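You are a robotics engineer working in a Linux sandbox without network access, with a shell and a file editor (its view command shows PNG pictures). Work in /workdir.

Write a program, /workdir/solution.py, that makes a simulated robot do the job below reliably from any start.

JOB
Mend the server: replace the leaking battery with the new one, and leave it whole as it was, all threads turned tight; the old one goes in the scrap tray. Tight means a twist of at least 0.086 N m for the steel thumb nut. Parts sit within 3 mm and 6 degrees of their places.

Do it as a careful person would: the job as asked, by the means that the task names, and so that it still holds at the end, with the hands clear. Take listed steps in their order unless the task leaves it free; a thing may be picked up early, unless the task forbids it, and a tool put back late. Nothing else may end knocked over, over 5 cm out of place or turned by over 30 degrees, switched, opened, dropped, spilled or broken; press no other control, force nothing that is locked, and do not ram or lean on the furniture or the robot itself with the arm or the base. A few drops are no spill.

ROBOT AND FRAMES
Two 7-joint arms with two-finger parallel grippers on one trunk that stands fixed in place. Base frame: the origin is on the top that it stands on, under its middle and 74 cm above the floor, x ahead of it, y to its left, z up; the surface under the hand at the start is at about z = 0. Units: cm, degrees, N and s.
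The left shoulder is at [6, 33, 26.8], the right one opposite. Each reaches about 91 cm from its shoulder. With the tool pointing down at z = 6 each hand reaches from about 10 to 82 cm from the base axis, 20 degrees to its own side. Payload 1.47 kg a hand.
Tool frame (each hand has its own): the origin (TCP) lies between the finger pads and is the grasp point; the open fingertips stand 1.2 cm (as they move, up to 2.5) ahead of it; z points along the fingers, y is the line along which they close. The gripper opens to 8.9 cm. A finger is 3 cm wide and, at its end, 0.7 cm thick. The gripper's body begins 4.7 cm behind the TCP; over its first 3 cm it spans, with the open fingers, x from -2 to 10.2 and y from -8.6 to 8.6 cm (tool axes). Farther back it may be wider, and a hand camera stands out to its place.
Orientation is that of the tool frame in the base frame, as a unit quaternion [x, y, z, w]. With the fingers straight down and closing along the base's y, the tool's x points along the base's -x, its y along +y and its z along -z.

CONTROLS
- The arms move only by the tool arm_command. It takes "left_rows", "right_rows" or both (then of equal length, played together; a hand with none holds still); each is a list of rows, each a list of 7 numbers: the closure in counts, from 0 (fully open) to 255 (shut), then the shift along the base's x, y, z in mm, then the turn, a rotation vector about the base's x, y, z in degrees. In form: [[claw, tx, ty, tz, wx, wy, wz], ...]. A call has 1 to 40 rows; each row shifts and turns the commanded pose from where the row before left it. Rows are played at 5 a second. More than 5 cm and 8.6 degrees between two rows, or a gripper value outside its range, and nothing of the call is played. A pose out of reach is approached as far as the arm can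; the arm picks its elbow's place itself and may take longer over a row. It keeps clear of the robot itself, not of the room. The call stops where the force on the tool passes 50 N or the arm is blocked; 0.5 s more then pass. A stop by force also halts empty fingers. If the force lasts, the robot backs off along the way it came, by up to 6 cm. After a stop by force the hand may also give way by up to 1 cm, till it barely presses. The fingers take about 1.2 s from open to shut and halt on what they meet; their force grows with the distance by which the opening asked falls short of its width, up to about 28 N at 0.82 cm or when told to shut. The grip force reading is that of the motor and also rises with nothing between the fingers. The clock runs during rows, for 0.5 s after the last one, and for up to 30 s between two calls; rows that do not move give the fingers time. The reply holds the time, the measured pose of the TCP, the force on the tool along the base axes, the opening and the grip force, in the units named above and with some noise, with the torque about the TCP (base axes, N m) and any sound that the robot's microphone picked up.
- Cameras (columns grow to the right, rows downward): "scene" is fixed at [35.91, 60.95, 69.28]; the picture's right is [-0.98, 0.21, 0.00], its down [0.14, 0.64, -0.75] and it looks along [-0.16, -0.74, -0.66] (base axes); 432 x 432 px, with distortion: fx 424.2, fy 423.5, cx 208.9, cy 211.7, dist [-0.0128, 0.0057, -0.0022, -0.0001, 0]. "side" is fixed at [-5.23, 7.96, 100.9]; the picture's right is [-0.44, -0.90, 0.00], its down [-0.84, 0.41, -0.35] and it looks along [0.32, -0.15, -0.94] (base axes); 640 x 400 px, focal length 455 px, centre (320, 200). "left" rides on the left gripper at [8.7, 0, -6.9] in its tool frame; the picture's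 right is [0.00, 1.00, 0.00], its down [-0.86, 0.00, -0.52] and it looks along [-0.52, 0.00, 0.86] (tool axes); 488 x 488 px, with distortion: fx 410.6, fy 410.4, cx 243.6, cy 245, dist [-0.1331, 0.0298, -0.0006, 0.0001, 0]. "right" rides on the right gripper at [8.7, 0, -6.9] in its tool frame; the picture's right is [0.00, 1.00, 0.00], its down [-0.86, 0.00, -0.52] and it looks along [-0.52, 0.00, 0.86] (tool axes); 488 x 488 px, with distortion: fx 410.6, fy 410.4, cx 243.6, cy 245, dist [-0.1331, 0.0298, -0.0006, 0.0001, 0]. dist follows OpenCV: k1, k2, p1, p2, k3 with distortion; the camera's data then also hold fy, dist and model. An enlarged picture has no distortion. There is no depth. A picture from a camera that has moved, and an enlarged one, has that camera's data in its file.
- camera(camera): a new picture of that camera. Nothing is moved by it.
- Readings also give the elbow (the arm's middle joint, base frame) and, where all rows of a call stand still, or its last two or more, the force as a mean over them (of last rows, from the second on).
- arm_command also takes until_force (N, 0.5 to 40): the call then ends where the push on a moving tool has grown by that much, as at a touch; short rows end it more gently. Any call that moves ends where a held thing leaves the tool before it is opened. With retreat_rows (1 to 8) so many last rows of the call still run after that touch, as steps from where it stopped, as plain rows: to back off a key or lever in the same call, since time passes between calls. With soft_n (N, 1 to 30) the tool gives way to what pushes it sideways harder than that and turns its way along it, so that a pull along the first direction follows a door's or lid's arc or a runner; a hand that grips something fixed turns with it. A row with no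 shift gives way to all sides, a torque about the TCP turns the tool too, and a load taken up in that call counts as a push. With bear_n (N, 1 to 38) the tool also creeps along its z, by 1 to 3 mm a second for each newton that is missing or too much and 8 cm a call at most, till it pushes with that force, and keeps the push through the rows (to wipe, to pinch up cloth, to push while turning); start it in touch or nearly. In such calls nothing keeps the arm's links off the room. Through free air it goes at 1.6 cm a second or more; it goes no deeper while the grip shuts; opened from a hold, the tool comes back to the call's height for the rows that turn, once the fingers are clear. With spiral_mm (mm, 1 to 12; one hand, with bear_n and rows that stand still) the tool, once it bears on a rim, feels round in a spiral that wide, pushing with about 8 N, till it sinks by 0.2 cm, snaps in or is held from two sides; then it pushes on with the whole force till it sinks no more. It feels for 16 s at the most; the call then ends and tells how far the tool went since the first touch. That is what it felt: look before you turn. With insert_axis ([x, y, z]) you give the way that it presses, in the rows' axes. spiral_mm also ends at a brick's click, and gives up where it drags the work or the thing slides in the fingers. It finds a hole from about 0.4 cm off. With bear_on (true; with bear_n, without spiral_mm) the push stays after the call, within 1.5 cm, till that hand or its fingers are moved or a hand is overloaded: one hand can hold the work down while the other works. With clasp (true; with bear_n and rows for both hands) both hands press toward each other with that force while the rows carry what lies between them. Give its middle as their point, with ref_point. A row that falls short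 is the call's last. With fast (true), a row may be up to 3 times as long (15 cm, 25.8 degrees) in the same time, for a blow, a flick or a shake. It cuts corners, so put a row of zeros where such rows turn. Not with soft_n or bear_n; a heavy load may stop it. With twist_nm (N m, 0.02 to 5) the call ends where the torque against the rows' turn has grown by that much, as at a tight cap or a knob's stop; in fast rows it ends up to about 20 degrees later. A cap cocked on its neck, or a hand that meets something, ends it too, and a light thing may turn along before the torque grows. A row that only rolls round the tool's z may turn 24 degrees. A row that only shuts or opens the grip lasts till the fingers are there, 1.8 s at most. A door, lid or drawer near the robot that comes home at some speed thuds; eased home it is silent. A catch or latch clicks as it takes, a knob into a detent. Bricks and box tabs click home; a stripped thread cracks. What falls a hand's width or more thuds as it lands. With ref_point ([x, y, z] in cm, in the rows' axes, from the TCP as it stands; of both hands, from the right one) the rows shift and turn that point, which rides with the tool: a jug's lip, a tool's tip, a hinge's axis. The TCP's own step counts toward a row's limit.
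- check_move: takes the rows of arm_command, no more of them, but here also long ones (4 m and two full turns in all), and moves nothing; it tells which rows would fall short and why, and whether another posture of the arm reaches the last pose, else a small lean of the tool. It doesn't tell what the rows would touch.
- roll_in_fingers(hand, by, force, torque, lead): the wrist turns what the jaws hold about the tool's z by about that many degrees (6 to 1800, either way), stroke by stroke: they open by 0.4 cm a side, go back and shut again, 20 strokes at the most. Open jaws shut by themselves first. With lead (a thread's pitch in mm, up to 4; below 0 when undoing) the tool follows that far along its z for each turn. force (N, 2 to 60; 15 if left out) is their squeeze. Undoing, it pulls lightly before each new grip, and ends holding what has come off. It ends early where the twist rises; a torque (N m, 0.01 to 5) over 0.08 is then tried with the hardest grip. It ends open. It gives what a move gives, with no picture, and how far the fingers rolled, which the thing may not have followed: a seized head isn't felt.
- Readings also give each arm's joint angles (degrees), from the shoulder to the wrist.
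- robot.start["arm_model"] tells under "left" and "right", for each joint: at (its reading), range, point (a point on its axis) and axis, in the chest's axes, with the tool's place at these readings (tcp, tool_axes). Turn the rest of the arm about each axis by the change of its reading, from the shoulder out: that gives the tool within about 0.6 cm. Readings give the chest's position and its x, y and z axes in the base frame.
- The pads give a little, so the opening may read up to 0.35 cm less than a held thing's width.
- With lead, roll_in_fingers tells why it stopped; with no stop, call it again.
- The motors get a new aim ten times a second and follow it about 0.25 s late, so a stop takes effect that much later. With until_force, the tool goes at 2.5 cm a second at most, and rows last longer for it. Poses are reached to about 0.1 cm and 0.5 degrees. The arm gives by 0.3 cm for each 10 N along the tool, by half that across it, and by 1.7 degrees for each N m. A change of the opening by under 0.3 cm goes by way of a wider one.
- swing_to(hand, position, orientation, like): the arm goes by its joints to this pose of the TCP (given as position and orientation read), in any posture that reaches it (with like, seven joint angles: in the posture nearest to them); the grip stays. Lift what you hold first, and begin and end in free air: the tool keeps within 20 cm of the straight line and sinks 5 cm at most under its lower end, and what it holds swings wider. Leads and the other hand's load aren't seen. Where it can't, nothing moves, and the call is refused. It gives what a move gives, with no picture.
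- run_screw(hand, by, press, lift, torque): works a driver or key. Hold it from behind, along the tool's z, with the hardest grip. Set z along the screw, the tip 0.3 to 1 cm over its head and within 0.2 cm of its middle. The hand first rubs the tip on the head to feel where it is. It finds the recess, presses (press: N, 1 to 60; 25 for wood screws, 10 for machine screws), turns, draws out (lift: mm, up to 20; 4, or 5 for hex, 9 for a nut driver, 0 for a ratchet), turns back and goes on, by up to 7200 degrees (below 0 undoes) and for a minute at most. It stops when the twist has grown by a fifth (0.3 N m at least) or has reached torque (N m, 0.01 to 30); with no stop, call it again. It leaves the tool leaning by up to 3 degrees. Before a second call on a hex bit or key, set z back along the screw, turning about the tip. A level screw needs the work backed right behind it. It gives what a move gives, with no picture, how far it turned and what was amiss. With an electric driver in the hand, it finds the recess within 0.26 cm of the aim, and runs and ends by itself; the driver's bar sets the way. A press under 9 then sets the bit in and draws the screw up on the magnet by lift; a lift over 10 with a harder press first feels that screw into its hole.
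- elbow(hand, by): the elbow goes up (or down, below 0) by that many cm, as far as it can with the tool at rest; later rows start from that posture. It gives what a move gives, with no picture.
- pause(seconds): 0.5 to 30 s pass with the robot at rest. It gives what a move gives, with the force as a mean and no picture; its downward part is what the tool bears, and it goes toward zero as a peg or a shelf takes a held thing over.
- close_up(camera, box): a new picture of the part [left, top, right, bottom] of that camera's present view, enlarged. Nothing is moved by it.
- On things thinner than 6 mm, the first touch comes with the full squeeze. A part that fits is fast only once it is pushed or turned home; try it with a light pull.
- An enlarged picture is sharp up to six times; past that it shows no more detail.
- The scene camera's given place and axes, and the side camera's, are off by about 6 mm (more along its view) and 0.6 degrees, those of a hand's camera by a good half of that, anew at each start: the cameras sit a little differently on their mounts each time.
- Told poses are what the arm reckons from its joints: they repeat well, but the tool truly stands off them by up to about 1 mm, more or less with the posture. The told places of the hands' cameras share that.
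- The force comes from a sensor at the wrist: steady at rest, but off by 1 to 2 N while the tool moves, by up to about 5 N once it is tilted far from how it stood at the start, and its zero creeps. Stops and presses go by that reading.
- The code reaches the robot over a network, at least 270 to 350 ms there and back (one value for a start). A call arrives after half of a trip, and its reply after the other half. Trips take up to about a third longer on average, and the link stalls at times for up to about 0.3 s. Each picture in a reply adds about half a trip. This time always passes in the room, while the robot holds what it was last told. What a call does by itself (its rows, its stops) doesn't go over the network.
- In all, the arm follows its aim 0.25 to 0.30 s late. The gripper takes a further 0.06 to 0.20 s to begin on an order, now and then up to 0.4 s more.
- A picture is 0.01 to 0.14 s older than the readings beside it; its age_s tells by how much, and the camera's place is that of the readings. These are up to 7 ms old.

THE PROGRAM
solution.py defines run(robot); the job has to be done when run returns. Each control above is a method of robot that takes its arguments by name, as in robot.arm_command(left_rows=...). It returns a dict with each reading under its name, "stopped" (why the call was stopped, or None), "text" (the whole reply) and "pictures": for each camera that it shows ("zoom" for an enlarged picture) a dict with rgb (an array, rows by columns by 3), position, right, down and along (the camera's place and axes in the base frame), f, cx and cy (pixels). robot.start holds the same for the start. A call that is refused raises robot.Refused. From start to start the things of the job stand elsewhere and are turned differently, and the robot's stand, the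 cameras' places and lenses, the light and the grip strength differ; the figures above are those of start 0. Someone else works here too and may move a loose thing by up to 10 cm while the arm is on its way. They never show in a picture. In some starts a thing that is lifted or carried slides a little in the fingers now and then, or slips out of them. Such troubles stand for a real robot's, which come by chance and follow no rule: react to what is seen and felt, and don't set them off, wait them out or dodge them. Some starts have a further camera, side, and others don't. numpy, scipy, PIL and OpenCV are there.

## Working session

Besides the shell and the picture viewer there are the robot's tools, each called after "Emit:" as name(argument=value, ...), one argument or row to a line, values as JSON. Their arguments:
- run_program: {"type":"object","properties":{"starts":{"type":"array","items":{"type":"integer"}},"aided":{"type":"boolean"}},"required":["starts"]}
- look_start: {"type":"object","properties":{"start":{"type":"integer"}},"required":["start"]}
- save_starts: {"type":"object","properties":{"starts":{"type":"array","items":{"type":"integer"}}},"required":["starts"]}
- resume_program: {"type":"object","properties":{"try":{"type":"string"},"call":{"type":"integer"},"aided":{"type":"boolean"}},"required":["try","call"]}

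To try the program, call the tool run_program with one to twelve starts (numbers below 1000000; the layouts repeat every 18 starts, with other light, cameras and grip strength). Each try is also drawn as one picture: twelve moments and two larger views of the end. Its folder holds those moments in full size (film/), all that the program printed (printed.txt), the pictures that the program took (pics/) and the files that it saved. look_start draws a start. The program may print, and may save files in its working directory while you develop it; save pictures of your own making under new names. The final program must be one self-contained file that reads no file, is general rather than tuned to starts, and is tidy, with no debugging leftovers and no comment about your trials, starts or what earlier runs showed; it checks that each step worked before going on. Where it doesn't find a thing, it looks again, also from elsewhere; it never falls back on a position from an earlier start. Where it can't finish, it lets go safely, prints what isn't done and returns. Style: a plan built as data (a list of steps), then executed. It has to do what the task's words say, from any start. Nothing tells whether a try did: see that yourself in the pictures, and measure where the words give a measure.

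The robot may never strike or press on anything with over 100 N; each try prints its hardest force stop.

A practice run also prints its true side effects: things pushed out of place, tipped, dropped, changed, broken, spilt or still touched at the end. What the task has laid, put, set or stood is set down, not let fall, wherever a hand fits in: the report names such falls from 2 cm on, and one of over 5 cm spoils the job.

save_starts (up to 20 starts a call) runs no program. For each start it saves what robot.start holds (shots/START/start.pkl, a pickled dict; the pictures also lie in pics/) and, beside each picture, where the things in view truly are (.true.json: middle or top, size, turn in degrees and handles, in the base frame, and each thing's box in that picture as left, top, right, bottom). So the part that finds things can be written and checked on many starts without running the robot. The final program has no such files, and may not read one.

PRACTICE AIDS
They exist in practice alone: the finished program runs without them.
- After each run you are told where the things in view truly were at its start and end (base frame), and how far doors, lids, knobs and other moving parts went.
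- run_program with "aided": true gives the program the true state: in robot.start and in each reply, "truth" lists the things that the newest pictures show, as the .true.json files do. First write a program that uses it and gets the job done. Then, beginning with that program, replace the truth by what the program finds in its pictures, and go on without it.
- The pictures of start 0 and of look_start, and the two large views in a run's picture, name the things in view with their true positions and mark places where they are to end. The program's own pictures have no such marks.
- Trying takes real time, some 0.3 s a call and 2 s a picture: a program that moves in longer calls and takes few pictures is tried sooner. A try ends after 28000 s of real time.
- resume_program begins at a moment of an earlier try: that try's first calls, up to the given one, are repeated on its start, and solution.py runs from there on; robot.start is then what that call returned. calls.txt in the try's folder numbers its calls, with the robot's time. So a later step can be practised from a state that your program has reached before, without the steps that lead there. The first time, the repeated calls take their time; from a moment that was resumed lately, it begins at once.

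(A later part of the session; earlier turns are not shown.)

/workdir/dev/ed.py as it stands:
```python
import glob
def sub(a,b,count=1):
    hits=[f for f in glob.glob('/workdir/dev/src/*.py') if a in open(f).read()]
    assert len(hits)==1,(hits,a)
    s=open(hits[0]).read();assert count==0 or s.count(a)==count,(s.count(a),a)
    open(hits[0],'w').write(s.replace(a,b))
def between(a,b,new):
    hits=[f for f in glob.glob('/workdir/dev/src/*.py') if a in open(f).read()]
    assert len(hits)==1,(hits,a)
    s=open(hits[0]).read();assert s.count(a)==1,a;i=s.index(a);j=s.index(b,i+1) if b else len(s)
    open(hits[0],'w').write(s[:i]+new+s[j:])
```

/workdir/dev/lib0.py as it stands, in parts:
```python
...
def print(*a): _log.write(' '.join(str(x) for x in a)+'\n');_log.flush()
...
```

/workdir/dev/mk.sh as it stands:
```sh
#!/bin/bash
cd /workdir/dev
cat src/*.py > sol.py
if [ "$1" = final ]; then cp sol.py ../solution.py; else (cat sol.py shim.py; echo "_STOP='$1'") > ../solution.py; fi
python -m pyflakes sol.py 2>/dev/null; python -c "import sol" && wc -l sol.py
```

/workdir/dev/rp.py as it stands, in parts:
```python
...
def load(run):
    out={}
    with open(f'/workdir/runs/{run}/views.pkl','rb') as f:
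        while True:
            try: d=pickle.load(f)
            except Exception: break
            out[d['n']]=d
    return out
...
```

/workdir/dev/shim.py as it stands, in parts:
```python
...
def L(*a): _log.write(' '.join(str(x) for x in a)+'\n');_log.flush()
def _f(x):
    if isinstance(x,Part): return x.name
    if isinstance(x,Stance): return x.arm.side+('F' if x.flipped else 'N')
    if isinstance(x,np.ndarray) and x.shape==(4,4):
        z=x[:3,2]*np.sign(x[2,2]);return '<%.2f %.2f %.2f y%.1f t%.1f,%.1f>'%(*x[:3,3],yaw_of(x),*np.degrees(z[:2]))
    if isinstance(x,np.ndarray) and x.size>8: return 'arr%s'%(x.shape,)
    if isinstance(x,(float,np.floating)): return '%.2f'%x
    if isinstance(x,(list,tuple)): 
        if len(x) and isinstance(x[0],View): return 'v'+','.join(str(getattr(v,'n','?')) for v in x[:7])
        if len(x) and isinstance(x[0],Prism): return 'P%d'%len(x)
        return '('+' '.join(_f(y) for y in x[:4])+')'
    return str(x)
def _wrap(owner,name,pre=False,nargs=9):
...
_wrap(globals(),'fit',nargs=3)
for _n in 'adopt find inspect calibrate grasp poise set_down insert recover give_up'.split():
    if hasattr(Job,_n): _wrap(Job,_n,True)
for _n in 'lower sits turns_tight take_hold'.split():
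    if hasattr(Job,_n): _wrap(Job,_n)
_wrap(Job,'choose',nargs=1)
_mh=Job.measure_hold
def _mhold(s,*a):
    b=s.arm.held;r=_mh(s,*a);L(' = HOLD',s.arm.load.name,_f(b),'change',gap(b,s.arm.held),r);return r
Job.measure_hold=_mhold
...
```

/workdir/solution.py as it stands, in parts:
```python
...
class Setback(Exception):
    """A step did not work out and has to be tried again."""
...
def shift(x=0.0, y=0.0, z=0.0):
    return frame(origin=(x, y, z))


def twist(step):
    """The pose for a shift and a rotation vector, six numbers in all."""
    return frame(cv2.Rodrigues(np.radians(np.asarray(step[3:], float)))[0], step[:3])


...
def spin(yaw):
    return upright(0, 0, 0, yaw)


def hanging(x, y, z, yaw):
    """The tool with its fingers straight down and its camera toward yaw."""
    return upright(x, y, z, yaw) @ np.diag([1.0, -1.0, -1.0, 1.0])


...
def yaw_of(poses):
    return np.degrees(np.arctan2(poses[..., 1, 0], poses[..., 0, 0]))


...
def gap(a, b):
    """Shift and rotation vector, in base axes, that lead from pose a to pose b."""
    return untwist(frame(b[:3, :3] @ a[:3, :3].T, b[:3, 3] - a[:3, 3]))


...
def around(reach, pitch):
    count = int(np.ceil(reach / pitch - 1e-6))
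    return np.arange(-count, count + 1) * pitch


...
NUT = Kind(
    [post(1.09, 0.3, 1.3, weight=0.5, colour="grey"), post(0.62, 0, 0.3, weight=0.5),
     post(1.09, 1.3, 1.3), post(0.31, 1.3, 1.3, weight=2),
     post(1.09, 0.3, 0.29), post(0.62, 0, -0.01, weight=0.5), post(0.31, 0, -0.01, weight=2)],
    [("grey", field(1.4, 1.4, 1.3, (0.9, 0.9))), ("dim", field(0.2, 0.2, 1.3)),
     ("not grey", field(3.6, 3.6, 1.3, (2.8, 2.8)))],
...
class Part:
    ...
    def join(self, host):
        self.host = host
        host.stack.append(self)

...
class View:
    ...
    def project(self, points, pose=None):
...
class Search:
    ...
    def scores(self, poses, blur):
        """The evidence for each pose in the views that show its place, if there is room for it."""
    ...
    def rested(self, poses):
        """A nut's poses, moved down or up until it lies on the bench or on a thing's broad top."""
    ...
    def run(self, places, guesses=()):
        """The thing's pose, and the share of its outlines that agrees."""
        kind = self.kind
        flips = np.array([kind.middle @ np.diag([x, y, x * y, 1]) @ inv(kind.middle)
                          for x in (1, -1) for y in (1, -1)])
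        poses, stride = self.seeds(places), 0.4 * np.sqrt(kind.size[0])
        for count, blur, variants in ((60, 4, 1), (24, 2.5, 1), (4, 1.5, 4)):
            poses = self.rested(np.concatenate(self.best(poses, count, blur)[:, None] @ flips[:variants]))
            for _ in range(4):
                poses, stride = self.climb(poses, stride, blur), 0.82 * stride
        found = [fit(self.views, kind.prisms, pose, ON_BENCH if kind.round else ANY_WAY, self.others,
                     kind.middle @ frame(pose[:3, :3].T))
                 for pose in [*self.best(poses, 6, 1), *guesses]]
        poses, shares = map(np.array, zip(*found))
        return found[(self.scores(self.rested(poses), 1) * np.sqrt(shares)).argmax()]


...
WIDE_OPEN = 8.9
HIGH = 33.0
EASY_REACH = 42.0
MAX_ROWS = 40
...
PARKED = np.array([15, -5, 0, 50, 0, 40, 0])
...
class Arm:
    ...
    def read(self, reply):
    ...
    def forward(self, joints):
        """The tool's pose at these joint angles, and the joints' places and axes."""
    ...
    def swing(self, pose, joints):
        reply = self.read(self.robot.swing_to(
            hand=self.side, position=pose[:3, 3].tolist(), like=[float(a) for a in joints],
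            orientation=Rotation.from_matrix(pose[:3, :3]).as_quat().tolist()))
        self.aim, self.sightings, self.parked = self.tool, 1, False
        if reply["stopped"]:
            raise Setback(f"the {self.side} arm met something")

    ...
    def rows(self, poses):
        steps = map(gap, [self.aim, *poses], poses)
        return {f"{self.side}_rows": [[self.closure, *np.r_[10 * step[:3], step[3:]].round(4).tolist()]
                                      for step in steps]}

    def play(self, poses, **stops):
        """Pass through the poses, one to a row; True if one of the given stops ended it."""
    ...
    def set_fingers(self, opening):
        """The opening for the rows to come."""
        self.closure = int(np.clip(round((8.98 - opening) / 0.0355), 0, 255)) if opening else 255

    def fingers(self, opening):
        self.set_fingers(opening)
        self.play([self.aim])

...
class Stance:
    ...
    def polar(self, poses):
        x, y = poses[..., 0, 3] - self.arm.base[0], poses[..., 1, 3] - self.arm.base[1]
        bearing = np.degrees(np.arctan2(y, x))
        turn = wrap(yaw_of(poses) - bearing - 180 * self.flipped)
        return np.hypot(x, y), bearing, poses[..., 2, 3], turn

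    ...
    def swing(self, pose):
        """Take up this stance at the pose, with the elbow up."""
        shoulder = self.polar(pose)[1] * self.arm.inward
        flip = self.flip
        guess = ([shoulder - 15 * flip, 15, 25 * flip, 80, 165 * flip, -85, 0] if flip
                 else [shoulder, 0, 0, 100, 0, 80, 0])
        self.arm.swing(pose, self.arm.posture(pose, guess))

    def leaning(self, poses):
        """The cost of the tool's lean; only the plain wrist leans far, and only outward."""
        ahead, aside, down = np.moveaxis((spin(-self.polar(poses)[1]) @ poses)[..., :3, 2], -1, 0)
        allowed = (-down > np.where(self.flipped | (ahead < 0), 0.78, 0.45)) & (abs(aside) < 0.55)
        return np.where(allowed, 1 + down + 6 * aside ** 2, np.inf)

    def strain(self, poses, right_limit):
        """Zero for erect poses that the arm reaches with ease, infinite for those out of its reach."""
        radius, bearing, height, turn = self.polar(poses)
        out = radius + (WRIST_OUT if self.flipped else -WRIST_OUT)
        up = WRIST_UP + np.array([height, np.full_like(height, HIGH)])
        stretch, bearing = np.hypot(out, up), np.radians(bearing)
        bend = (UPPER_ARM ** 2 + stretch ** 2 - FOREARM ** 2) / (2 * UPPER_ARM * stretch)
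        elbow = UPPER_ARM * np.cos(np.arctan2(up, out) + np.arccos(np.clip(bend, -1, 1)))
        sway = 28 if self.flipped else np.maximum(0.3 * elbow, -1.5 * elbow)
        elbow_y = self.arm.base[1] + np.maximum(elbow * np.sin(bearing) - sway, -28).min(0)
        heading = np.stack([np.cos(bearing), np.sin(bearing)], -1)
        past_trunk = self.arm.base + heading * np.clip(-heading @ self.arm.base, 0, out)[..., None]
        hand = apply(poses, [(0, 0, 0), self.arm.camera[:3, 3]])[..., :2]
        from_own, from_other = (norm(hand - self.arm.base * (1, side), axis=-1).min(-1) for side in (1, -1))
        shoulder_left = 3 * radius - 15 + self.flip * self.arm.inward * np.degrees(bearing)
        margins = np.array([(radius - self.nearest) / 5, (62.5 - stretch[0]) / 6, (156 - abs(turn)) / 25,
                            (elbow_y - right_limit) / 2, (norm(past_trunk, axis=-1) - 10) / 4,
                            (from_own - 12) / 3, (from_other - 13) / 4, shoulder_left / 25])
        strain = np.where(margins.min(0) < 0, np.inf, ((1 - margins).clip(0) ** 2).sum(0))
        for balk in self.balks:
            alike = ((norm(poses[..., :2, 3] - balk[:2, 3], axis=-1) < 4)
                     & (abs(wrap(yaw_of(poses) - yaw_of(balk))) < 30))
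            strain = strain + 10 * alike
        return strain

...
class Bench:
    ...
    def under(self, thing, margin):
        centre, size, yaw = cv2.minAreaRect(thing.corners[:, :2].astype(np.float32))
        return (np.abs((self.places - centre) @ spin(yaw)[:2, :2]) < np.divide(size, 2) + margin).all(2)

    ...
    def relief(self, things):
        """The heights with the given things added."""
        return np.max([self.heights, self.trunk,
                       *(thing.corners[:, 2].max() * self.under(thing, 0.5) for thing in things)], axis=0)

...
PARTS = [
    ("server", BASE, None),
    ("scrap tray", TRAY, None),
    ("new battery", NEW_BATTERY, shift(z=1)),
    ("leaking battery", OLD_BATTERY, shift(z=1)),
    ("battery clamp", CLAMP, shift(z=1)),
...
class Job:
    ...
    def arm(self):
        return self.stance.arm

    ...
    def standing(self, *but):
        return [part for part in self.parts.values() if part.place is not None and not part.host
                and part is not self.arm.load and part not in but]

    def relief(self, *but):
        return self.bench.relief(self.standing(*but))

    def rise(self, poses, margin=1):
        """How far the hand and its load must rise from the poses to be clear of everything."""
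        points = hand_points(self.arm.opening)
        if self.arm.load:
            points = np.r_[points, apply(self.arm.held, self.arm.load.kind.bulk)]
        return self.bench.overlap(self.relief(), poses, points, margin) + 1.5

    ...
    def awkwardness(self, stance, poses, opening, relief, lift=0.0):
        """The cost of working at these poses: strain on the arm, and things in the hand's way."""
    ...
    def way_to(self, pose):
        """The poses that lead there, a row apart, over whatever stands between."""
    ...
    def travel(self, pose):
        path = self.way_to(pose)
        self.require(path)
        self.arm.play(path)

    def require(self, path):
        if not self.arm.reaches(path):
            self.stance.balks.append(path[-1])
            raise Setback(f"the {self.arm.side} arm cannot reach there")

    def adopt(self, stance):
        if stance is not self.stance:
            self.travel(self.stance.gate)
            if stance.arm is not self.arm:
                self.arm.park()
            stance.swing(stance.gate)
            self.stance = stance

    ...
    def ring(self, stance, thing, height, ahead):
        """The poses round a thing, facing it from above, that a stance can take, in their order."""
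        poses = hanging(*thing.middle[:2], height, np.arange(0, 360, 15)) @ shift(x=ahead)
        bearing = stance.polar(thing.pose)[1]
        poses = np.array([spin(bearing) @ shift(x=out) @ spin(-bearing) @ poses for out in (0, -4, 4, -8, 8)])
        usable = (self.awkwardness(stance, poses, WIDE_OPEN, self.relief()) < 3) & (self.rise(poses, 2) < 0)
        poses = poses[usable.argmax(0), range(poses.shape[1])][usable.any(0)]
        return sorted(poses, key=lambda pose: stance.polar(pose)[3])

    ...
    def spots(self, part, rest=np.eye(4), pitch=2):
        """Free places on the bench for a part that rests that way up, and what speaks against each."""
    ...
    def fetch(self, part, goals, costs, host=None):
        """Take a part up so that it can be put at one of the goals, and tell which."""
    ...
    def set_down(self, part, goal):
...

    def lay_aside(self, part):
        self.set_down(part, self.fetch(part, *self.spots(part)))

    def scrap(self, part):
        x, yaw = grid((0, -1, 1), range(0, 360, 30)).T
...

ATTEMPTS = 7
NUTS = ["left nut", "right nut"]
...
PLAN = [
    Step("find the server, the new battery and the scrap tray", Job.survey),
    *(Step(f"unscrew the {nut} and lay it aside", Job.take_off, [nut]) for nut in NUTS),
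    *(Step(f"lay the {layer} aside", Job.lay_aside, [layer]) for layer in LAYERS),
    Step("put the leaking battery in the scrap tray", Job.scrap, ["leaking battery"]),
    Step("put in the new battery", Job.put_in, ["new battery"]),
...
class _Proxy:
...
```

```bash
cd /workdir/dev; export OMP_NUM_THREADS=1 OPENBLAS_NUM_THREADS=1; timeout 550 python t17.py
```

```text
0 left nut [8 l0 w2.1 0>0 hand 30>30 r49>39 drop 0.0 18s]
1 ve board [62 l0 w4.0 179>90 hand 30>60 r32>54 drop 0.0 4s] [10 l0 w4.0 90>0 hand 30>60 r56>66 drop 0.5 4s]
2 ry clamp [5 l0 w1.8E 1>0 hand 1>0 r62>54 drop 0.0 0s]
3 left nut [6 l0 w2.1 0>0 hand 0>0 r36>48 drop 0.0 18s]
4 ight nut [8 l0 w2.1E 0>0 hand 0>0 r36>49 drop 0.0 1s]
5 ve board [26 l0 w4.0 180>90 hand 30>60 r44>51 drop 0.0 4s] [12 l0 w4.0 90>0 hand 30>60 r54>64 drop 0.5 4s]
6 in board [4 l0 w3.0E 8>0 hand 8>0 r43>58 drop 0.0 0s]
7 ry clamp [64 l0 w1.8E 42>0 hand 42>0 r38>57 drop 0.0 4s]
8  battery [10 l0 w3.7 3>0 hand 32>30 r41>57 drop 0.0 5s]
9  battery [5 l0 w3.7E 26>0 hand 26>0 r35>52 drop 0.0 0s]
10 left nut [2 l0 w2.1E 0>0 hand 0>0 r30>37 drop 0.0 1s]
11 cover [2 l0 w1.2E 16>0 hand 16>0 r29>29 drop 0.0 0s]
12 ight nut [8 r0 w2.1E 0>0 hand 0>0 r39>38 drop 0.0 1s]
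13 cover [7 r0 w3.9 40>0 hand 10>30 r42>66 drop 0.0 3s]
14 left nut [1 l0 w2.1E 0>0 hand 0>0 r36>41 drop 0.0 1s]
15 ight nut [2 l0 w2.1E 0>0 hand 0>0 r40>28 drop 0.0 1s]
16 cover [4 l0 w1.2E 25>0 hand 25>0 r30>27 drop 0.0 0s]
17 left nut [1 l0 w2.1E 0>0 hand 0>0 r59>57 drop 0.0 1s]
18 ight nut [2 l0 w2.1E 0>0 hand 0>0 r65>51 drop 0.0 1s]
19 ight nut [1 l0 w2.1E 0>0 hand 0>0 r40>29 drop 0.0 1s]
20 cover [21 l0 w6.4 180>90 hand 30>60 r30>48 drop 0.0 3s] [8 l0 w1.2 90>0 hand 30>60 r56>49 drop 0.0 2s]
21 ve board [3 l0 w2.2E 4>0 hand 4>0 r34>46 drop 0.0 0s]
22 left nut [2 l0 w2.1E 0>0 hand 0>0 r31>37 drop 0.0 1s]
23 cover [7 l0 w3.9 79>0 hand 19>60 r38>67 drop 0.0 2s]
24 ve board [45 l0 w2.2E 32>0 hand 32>0 r30>26 drop 0.0 3s]
25 left nut [2 l0 w2.1E 0>0 hand 0>0 r25>37 drop 0.0 1s]
26 ight nut [2 l0 w2.1E 0>0 hand 0>0 r31>37 drop 0.0 1s]
27 left nut [10 l0 w2.1 0>0 hand 30>30 r55>48 drop 0.0 13s]
28 ve board [3 l0 w2.2E 12>0 hand 12>0 r54>50 drop 0.0 0s]
29 in board [1 l0 w3.0E 3>0 hand 3>0 r59>53 drop 0.0 0s]
30 left nut [7 l0 w2.1 0>0 hand 30>30 r50>31 drop 0.0 14s]
31 ight nut [2 l0 w2.1E 0>0 hand 0>0 r34>29 drop 0.0 1s]
32 left nut [2 l0 w2.1E 0>0 hand 0>0 r32>40 drop 0.0 1s]
33 ight nut [14 l0 w2.1 0>0 hand 30>30 r39>45 drop 0.0 13s]
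34 ve board [3 l0 w2.2E 0>0 hand 0>0 r34>44 drop 0.0 0s]
```

```bash
cd /workdir/dev; python - <<'E'
from ed import *
sub('np.where(allowed, 1 + down + 6 * aside ** 2, np.inf)','np.where(allowed, 3 * (1 + down) + 6 * aside ** 2, np.inf)')
E
./mk.sh ""; cat > probe1.py <<'E'

def run(robot):
    _S['views']=open('views.pkl','wb');R=_Proxy(robot);J=Job(R);_S['job']=J
    for st in J.stances[1::-1]:
        st.swing(st.pose(EASY_REACH, st.polar(st.arm.tool)[1], HIGH, 0))
        if st is not J.stances[0]: st.arm.park()
    J.stance=J.stances[0];J.bench.heights[:]=0
    z=robot.close_up(camera='right',box=[150,150,300,300]);p=z['pictures'];print(p.keys(),{k:(v if k!='rgb' else v.shape) for k,v in p['zoom'].items()})
    def ok(path):
        path = path[:-1][::len(path) // MAX_ROWS + 1] + path[-1:]
        t=robot.check_move(**J.arm.rows(path[-40:]))['text']
        return 'fall short' not in t,t
    for si in (0,1):
        J.adopt(J.stances[si]);J.travel(J.stance.gate);st=J.stance;o=J.arms[1-si]
        for park in ([15,-5,0,50,0,40,0],[-60,20,0,40,0,40,0],[90,-30,0,30,0,40,0]):
            park=np.array(park)
            try: o.swing(o.forward(park)[0],park)
            except Exception as e: print('no park',park,e);continue
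            print(st.arm.side,'park',o.joints)
            for az in (0,45):
              row=[]
              for h in (4,13,22):
                for yaw in (0,90):
                    least=None
                    for d in range(28,8,-2):
                        a=np.radians(az*o.inward);xy=o.base+d*np.array([np.cos(a),np.sin(a)])
                        pose=hanging(*xy,h,az*o.inward+180+yaw*o.inward)
                        g,t=ok(J.way_to(pose))
                        if g: least=d
                        elif 'other arm' in t or least: break
                    row.append('h%d/y%d:%s%s'%(h,yaw,least,'' if 'other arm' in t else '*'))
              print('  az',az,*row)
        o.swing(o.forward(PARKED)[0],PARKED);o.parked=True
    st=J.stance
    for lean,side in ((60,0),(60,25),(45,0),(30,0),(0,30),(-30,0),(-30,20)):
        print('lean',lean,side,[r for r in range(24,84,4) if ok(J.way_to(st.pose(r,-30,3,0)@twist([0,0,0,side,lean,0])))[0]],
              [r for r in range(24,84,4) if J.awkwardness(st,st.pose(r,-30,3,0)@twist([0,0,0,side,lean,0]),4,J.relief())<1e3])
    J.arm.fingers(4)
    for lean,r,side in ((60,50,0),(-30,45,0),(60,60,20)):
        pose=st.pose(r,-30,16,0)@twist([0,0,0,side,lean,0])
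        J.travel(pose);print(lean,r,J.arm.joints,J.arm.force,gap(pose,J.arm.tool),pose[:3,2]);J.travel(st.gate);print(J.arm.joints)
E
cat probe1.py >> ../solution.py
```

```text
1864 sol.py
```

Emit:
run_program(
  starts=[23],
)

```text
start 23: the program ran to its end; ended at 243 s after 463 calls; force stops 1, the hardest at 70 N; side effects: none; picture: runs/022_start23/film.png
truly, at the start (base frame, cm): server base middle [11.3, 13.3, 4.4], turned -120.0 degrees; new battery middle [16.1, -8.8, 1.0], turned -55.0 degrees; main board middle [11.3, 13.3, 4.9], turned -120.0 degrees; server cover middle [11.3, 13.3, 5.7], turned -120.0 degrees; steel thumb nut middle [14.0, 18.0, 8.5], turned -120.0 degrees; steel thumb nut middle [8.5, 8.5, 8.5], turned -120.0 degrees; scrap tray top [29.5, 15.3, 0.3], turned 135.0 degrees; server leaflet middle [60.9, 3.2, 13.3], turned -89.0 degrees; coffee mug middle [47.1, 52.0, 4.8], turned 168.0 degrees; scrap tray middle [29.5, 15.3, 1.5], turned 135.0 degrees
truly, at the end (base frame, cm): server base middle [11.3, 13.3, 4.4], turned -120.0 degrees; new battery middle [16.1, -8.8, 1.0], turned -55.0 degrees; main board middle [11.3, 13.3, 4.9], turned -120.0 degrees; server cover middle [11.3, 13.3, 5.7], turned -120.0 degrees; steel thumb nut middle [14.0, 18.0, 8.5], turned -120.0 degrees; steel thumb nut middle [8.5, 8.5, 8.5], turned -120.0 degrees; scrap tray top [29.5, 15.3, 0.3], turned 135.0 degrees; scrap tray middle [29.5, 15.3, 1.5], turned 135.0 degrees; server leaflet middle [61.9, 3.3, 13.3], turned -90.0 degrees
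dict_keys(['zoom']) {'position': array([39.11,  5.38, 40.08]), 'right': array([ 0.76, -0.65,  0.  ]), 'down': array([-0.56, -0.65,  0.52]), 'along': array([-0.34, -0.39, -0.86]), 'f': 1319.0, 'cx': 304.8, 'cy': 309.3, 'age_s': 0.046, 'rgb': (488, 488, 3)}
right park [ 9.2 -5.3  4.7 50.7  1.7 39.5 -0.8]
  az 0 h4/y0:20* h4/y90:18* h13/y0:18 h13/y90:16 h22/y0:18 h22/y90:16
  az 45 h4/y0:18* h4/y90:16* h13/y0:18 h13/y90:16 h22/y0:18 h22/y90:18
right park [-58.7  20.1  -2.5  39.8   1.6  40.1  -0.6]
  az 0 h4/y0:20 h4/y90:20 h13/y0:22 h13/y90:20 h22/y0:None h22/y90:None
  az 45 h4/y0:18 h4/y90:18 h13/y0:24 h13/y90:20 h22/y0:24 h22/y90:22
right park [ 88.  -30.5  -1.5  30.9   4.   39.7  -1. ]
  az 0 h4/y0:20* h4/y90:18* h13/y0:18 h13/y90:16 h22/y0:18 h22/y90:16
  az 45 h4/y0:18* h4/y90:16* h13/y0:18 h13/y90:16 h22/y0:18 h22/y90:18
left park [26.  -5.  -9.1 49.8 -3.2 40.2  1.4]
  az 0 h4/y0:20* h4/y90:18* h13/y0:18 h13/y90:16 h22/y0:18 h22/y90:18
  az 45 h4/y0:18* h4/y90:16* h13/y0:18 h13/y90:16 h22/y0:18 h22/y90:16
no park [-60  20   0  40   0  40   0] the right arm met something
no park [ 90 -30   0  30   0  40   0] the right arm met something
lean 60 0 [40, 44, 48, 52, 56, 60, 64, 68] [48, 52, 56, 60, 64, 68]
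lean 60 25 [32, 36, 40, 44, 48, 52, 56, 60, 64, 68] []
lean 45 0 [32, 36, 40, 44, 48, 52, 56, 60, 64, 68] [44, 48, 52, 56, 60, 64, 68]
lean 30 0 [28, 32, 36, 40, 44, 48, 52, 56, 60, 64, 68, 72] [36, 40, 44, 48, 52, 56, 60, 64, 68]
lean 0 30 [24, 28, 32, 36, 40, 44, 48, 52, 56, 60, 64, 68] [24, 28, 32, 36, 40, 44, 48, 52, 56, 60, 64, 68]
lean -30 0 [24, 28, 32, 36, 40, 44, 48, 52, 56] [24, 28, 32, 36, 40, 44, 48, 52, 56]
lean -30 20 [24, 28, 32, 36, 40, 44, 48, 52, 56] [24, 28, 32, 36, 40, 44, 48, 52, 56]
60 50 [ 31.2  12.6  -1.2 158.1  -0.4 -50.7   0.6] [ 2.  -0.2 -2.4] [-0.12 -0.07 -0.03 -0.14  0.11 -0.1 ] [ 0.75 -0.43 -0.5 ]
[ 40.  -11.7   4.3 112.8   1.4  78.9  -1. ]
-30 45 [34.7 24.8 -5.8 94.9  2.3 90.3 -1.7] [-0.6  0.3  2.2] [-0.13 -0.1  -0.11 -0.43 -0.03  0.24] [-0.43  0.25 -0.87]
[ 42.2 -11.7   2.7 112.7   0.7  79.   -0.1]
60 60 [  66.7   18.1  -34.6  122.9 -139.3   21.9  142.5] [ 0.6  0.3 -2.2] [-0.17 -0.09 -0.17 -0.11 -0.05 -0.16] [ 0.87 -0.18 -0.45]
[ 45.  -11.6   0.2 112.7   0.2  79.    0.1]
```

```bash
cd /workdir/dev; grep -n "STOP\|SETBACK" ../runs/021_start44/log.txt | grep -v "until_force\|twist_nm" | cut -c1-330 | head; grep -B3 "did not get there" ../runs/021_start44/log.txt | cut -c1-260 | head -12; grep CHECK ../runs/020_start23/log.txt | head -3 | cut -c1-400
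```

```text
192:!! SETBACK the right nut slipped out of the fingers
198:  #173 t369 arm_c l 22  <12.84 -13.43 24.27 y-39.8 t0.2,0.2> w 8.84 F [-0.3, -0.4, -0.2] Tz -0.02 q [46, -1, 35, 115, 1, 65, 41] el [7, 28, 56] STOP in row 18 (left hand): the arm was blocked (arm near the other arm); the commanded pose is now the mea ['stops so far: 1']
199:!! SETBACK the left arm did not get there
 > find right nut
 > adopt leftN
  #173 t369 arm_c l 22  <12.84 -13.43 24.27 y-39.8 t0.2,0.2> w 8.84 F [-0.3, -0.4, -0.2] Tz -0.02 q [46, -1, 35, 115, 1, 65, 41] el [7, 28, 56] STOP in row 18 (left hand): the arm was blocked (arm near the other arm); the commanded pose is now the mea ['stops 
!! SETBACK the left arm did not get there
  #97 CHECK right hand would fall short: row 6, 7, 8, 9, 10, 11, 12, 13, 14, 15, 16, 17, 18, 19, 20, 21 (row 6: the arm would meet the other arm; short by 0.2 cm and 3.0 degrees; another posture of the arm reaches the last pose)
  #98 CHECK right hand would fall short: row 6, 7, 8, 9, 10, 11, 12, 13, 14, 15, 16, 17 (row 6: the arm would meet the other arm; short by 0.2 cm and 3.0 degrees; another posture of the arm reaches the last pose)
  #99 CHECK right hand would fall short: row 7, 8, 9, 10, 11, 12 (row 7: the arm would meet the other arm; short by 0.8 cm and 7.0 degrees; another posture of the arm reaches the last pose)
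```

```bash
cd /workdir/dev; python - <<'E'
from ed import *
sub('''        allowed = (-down > np.where(self.flipped | (ahead < 0), 0.78, 0.45)) & (abs(aside) < 0.55)
''','''        allowed = -down > np.where(self.flipped | (ahead < 0) | (abs(aside) > 0.2), 0.78, 0.45)
''')
sub('''        from_own, from_other = (norm(hand - self.arm.base * (1, side), axis=-1).min(-1) for side in (1, -1))
''','''        from_own = norm(hand - self.arm.base, axis=-1).min(-1)
        from_other = (norm(hand - self.arm.base * (1, -1), axis=-1) + (0, 4)).min(-1)
''')
sub('(from_other - 13) / 4','(from_other - 16.5) / 6')
between('''        usable = (self.awkwardness(stance, poses, WIDE_OPEN''','        return sorted(poses','''        cost = self.awkwardness(stance, poses, WIDE_OPEN, self.relief()) + 3 * (self.rise(poses, 2) > 0)
        best = (cost + np.abs(outs)[:, None] / 10).argmin(0), range(poses.shape[1])
        poses = poses[best][cost[best] < 3]
''')
sub('''        bearing = stance.polar(thing.pose)[1]
        poses = np.array([spin(bearing) @ shift(x=out) @ spin(-bearing) @ poses for out in (0, -4, 4, -8, 8)])
''','''        bearing, outs = stance.polar(thing.pose)[1], around(8, 4)
        poses = np.array([spin(bearing) @ shift(x=out) @ spin(-bearing) @ poses for out in outs])
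''')
sub('''    def lay_aside(self, part):
        self.set_down(part, self.fetch(part, *self.spots(part)))
''','''    def lay_aside(self, part):
        if part not in self.standing() or not part.stands or self.relief(part)[self.bench.under(part, 3)].any():
            self.set_down(part, self.fetch(part, *self.spots(part)))
''')
sub('self.scores(self.rested(poses), 1)','self.scores(poses, 1)')
sub('ATTEMPTS = 7','ATTEMPTS = 8')
E
python - <<'E'
s=open('shim.py').read()
s=s.replace("for _n in 'adopt find inspect","for _n in 'adopt find views_round inspect").replace("'lower sits turns_tight take_hold'","'lower sits turns_tight take_hold lifts'")
s=s.replace("    if isinstance(x,Part): return x.name\n","    if isinstance(x,Part): return x.name\n    if isinstance(x,Grip): return 'G%.1f%s'%(x.width,'E'*x.exact)\n    if isinstance(x,Choice): return ' '.join(map(_f,x))\n")
s=s.replace("z=x[:3,2]*np.sign(x[2,2]);return '<%.2f %.2f %.2f y%.1f t%.1f,%.1f>'%(*x[:3,3],yaw_of(x),*np.degrees(z[:2]))","z=x[:3,2]*np.sign(x[2,2]);return '<%.2f %.2f %.2f y%.1f t%.1f,%.1f>'%(*x[:3,3],yaw_of(x),*np.degrees(z[:2])) if x[2,2]>.99 else '<%.2f %.2f %.2f y%.1f T%.1f>'%(*x[:3,3],yaw_of(x),np.degrees(np.arccos(max(x[2,2],-1))))")
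s=s.replace("_wrap(Job,'choose',nargs=1)","_wrap(Job,'choose',nargs=1);_wrap(Search,'run',nargs=0);_wrap(Part,'found',nargs=1)")
s=s.replace("""b=s.arm.held;r=_mh(s,*a);L(' = HOLD',s.arm.load.name,_f(b),'change',gap(b,s.arm.held),r);return r""","""b=s.arm.held;r=_mh(s,*a);L(' = HOLD',s.arm.load.name,_f(b),'change',gap(b,s.arm.held),r);return r""")
open('shim.py','w').write(s)
E
cat > drop2.py <<'E'

# ======== dev: inject slips
_rng=np.random.default_rng();_done=set();_tv=Job.travel
_ODDS={k:0.0 for k,_,_ in PARTS}
def _travel(s,pose):
    arm=s.arm;part=arm.load
    if part and (part.name,_S['step']) not in _done:
        _done.add((part.name,_S['step']))
        if _rng.random()<_ODDS[part.name]:
            path=s.way_to(pose);s.require(path)
            ks=[i for i,p in enumerate(path) if norm(p[:2,3]-s.server.pose[:2,3])<13 or _rng.random()<0.2] or [0];k=int(_rng.choice(ks))
            if k>30: arm.play(path[:k-20]);path=path[k-20:];k=20
            path=(path+[path[-1]]*3)[:k+3];rows=arm.rows(path);arm.set_fingers(arm.opening+1.5)
            for r in rows[arm.side+'_rows'][k:]: r[0]=arm.closure
            arm.read(s.robot.arm_command(**rows));arm.aim=arm.tool;part.place=arm.tool@arm.held;arm.load=None;part.lost,part.examined=True,False
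            raise Setback(f"the {part.name} slipped (injected)")
    return _tv(s,pose)
Job.travel=_travel
_at2=Job.attempt
def _att(s,step): _S['step']=step.words;return _at2(s,step)
Job.attempt=_att
_vr=Job.views_round;_vf=Job.view_from
def _viewsround(s,thing,h,way=1):
    _S['zoom']=thing if thing.kind is NUT and way<0 else None
    try: return _vr(s,thing,h,way)
    finally: _S['zoom']=None
def _viewfrom(s,pose):
    v=_vf(s,pose)
    if _S.get('zoom') and _ZOOM:
        u,w=v.project(_S['zoom'].middle).clip(80,407).astype(int).tolist()
        p=s.robot.close_up(camera=s.arm.side,box=[u-80,w-80,u+80,w+80])['pictures']['zoom'];p['rgb']=cv2.imencode('.png',np.array(p['rgb'],np.uint8))[1]
        _pk.dump((v.n,p),open('zooms.pkl','ab'))
    return v
Job.views_round=_viewsround;Job.view_from=_viewfrom;_ZOOM=True
E
./mk.sh ""; cat drop2.py >> ../solution.py; cat >> ../solution.py <<'E'
_nuts=_rng.random()<0.4
for k in _ODDS: _ODDS[k]=(1.0 if _nuts else 0.0) if 'nut' in k else (0.0 if _nuts else 0.5)
del PLAN[3 if _nuts else 9:]
ATTEMPTS=5
E
```

```text
1867 sol.py
```

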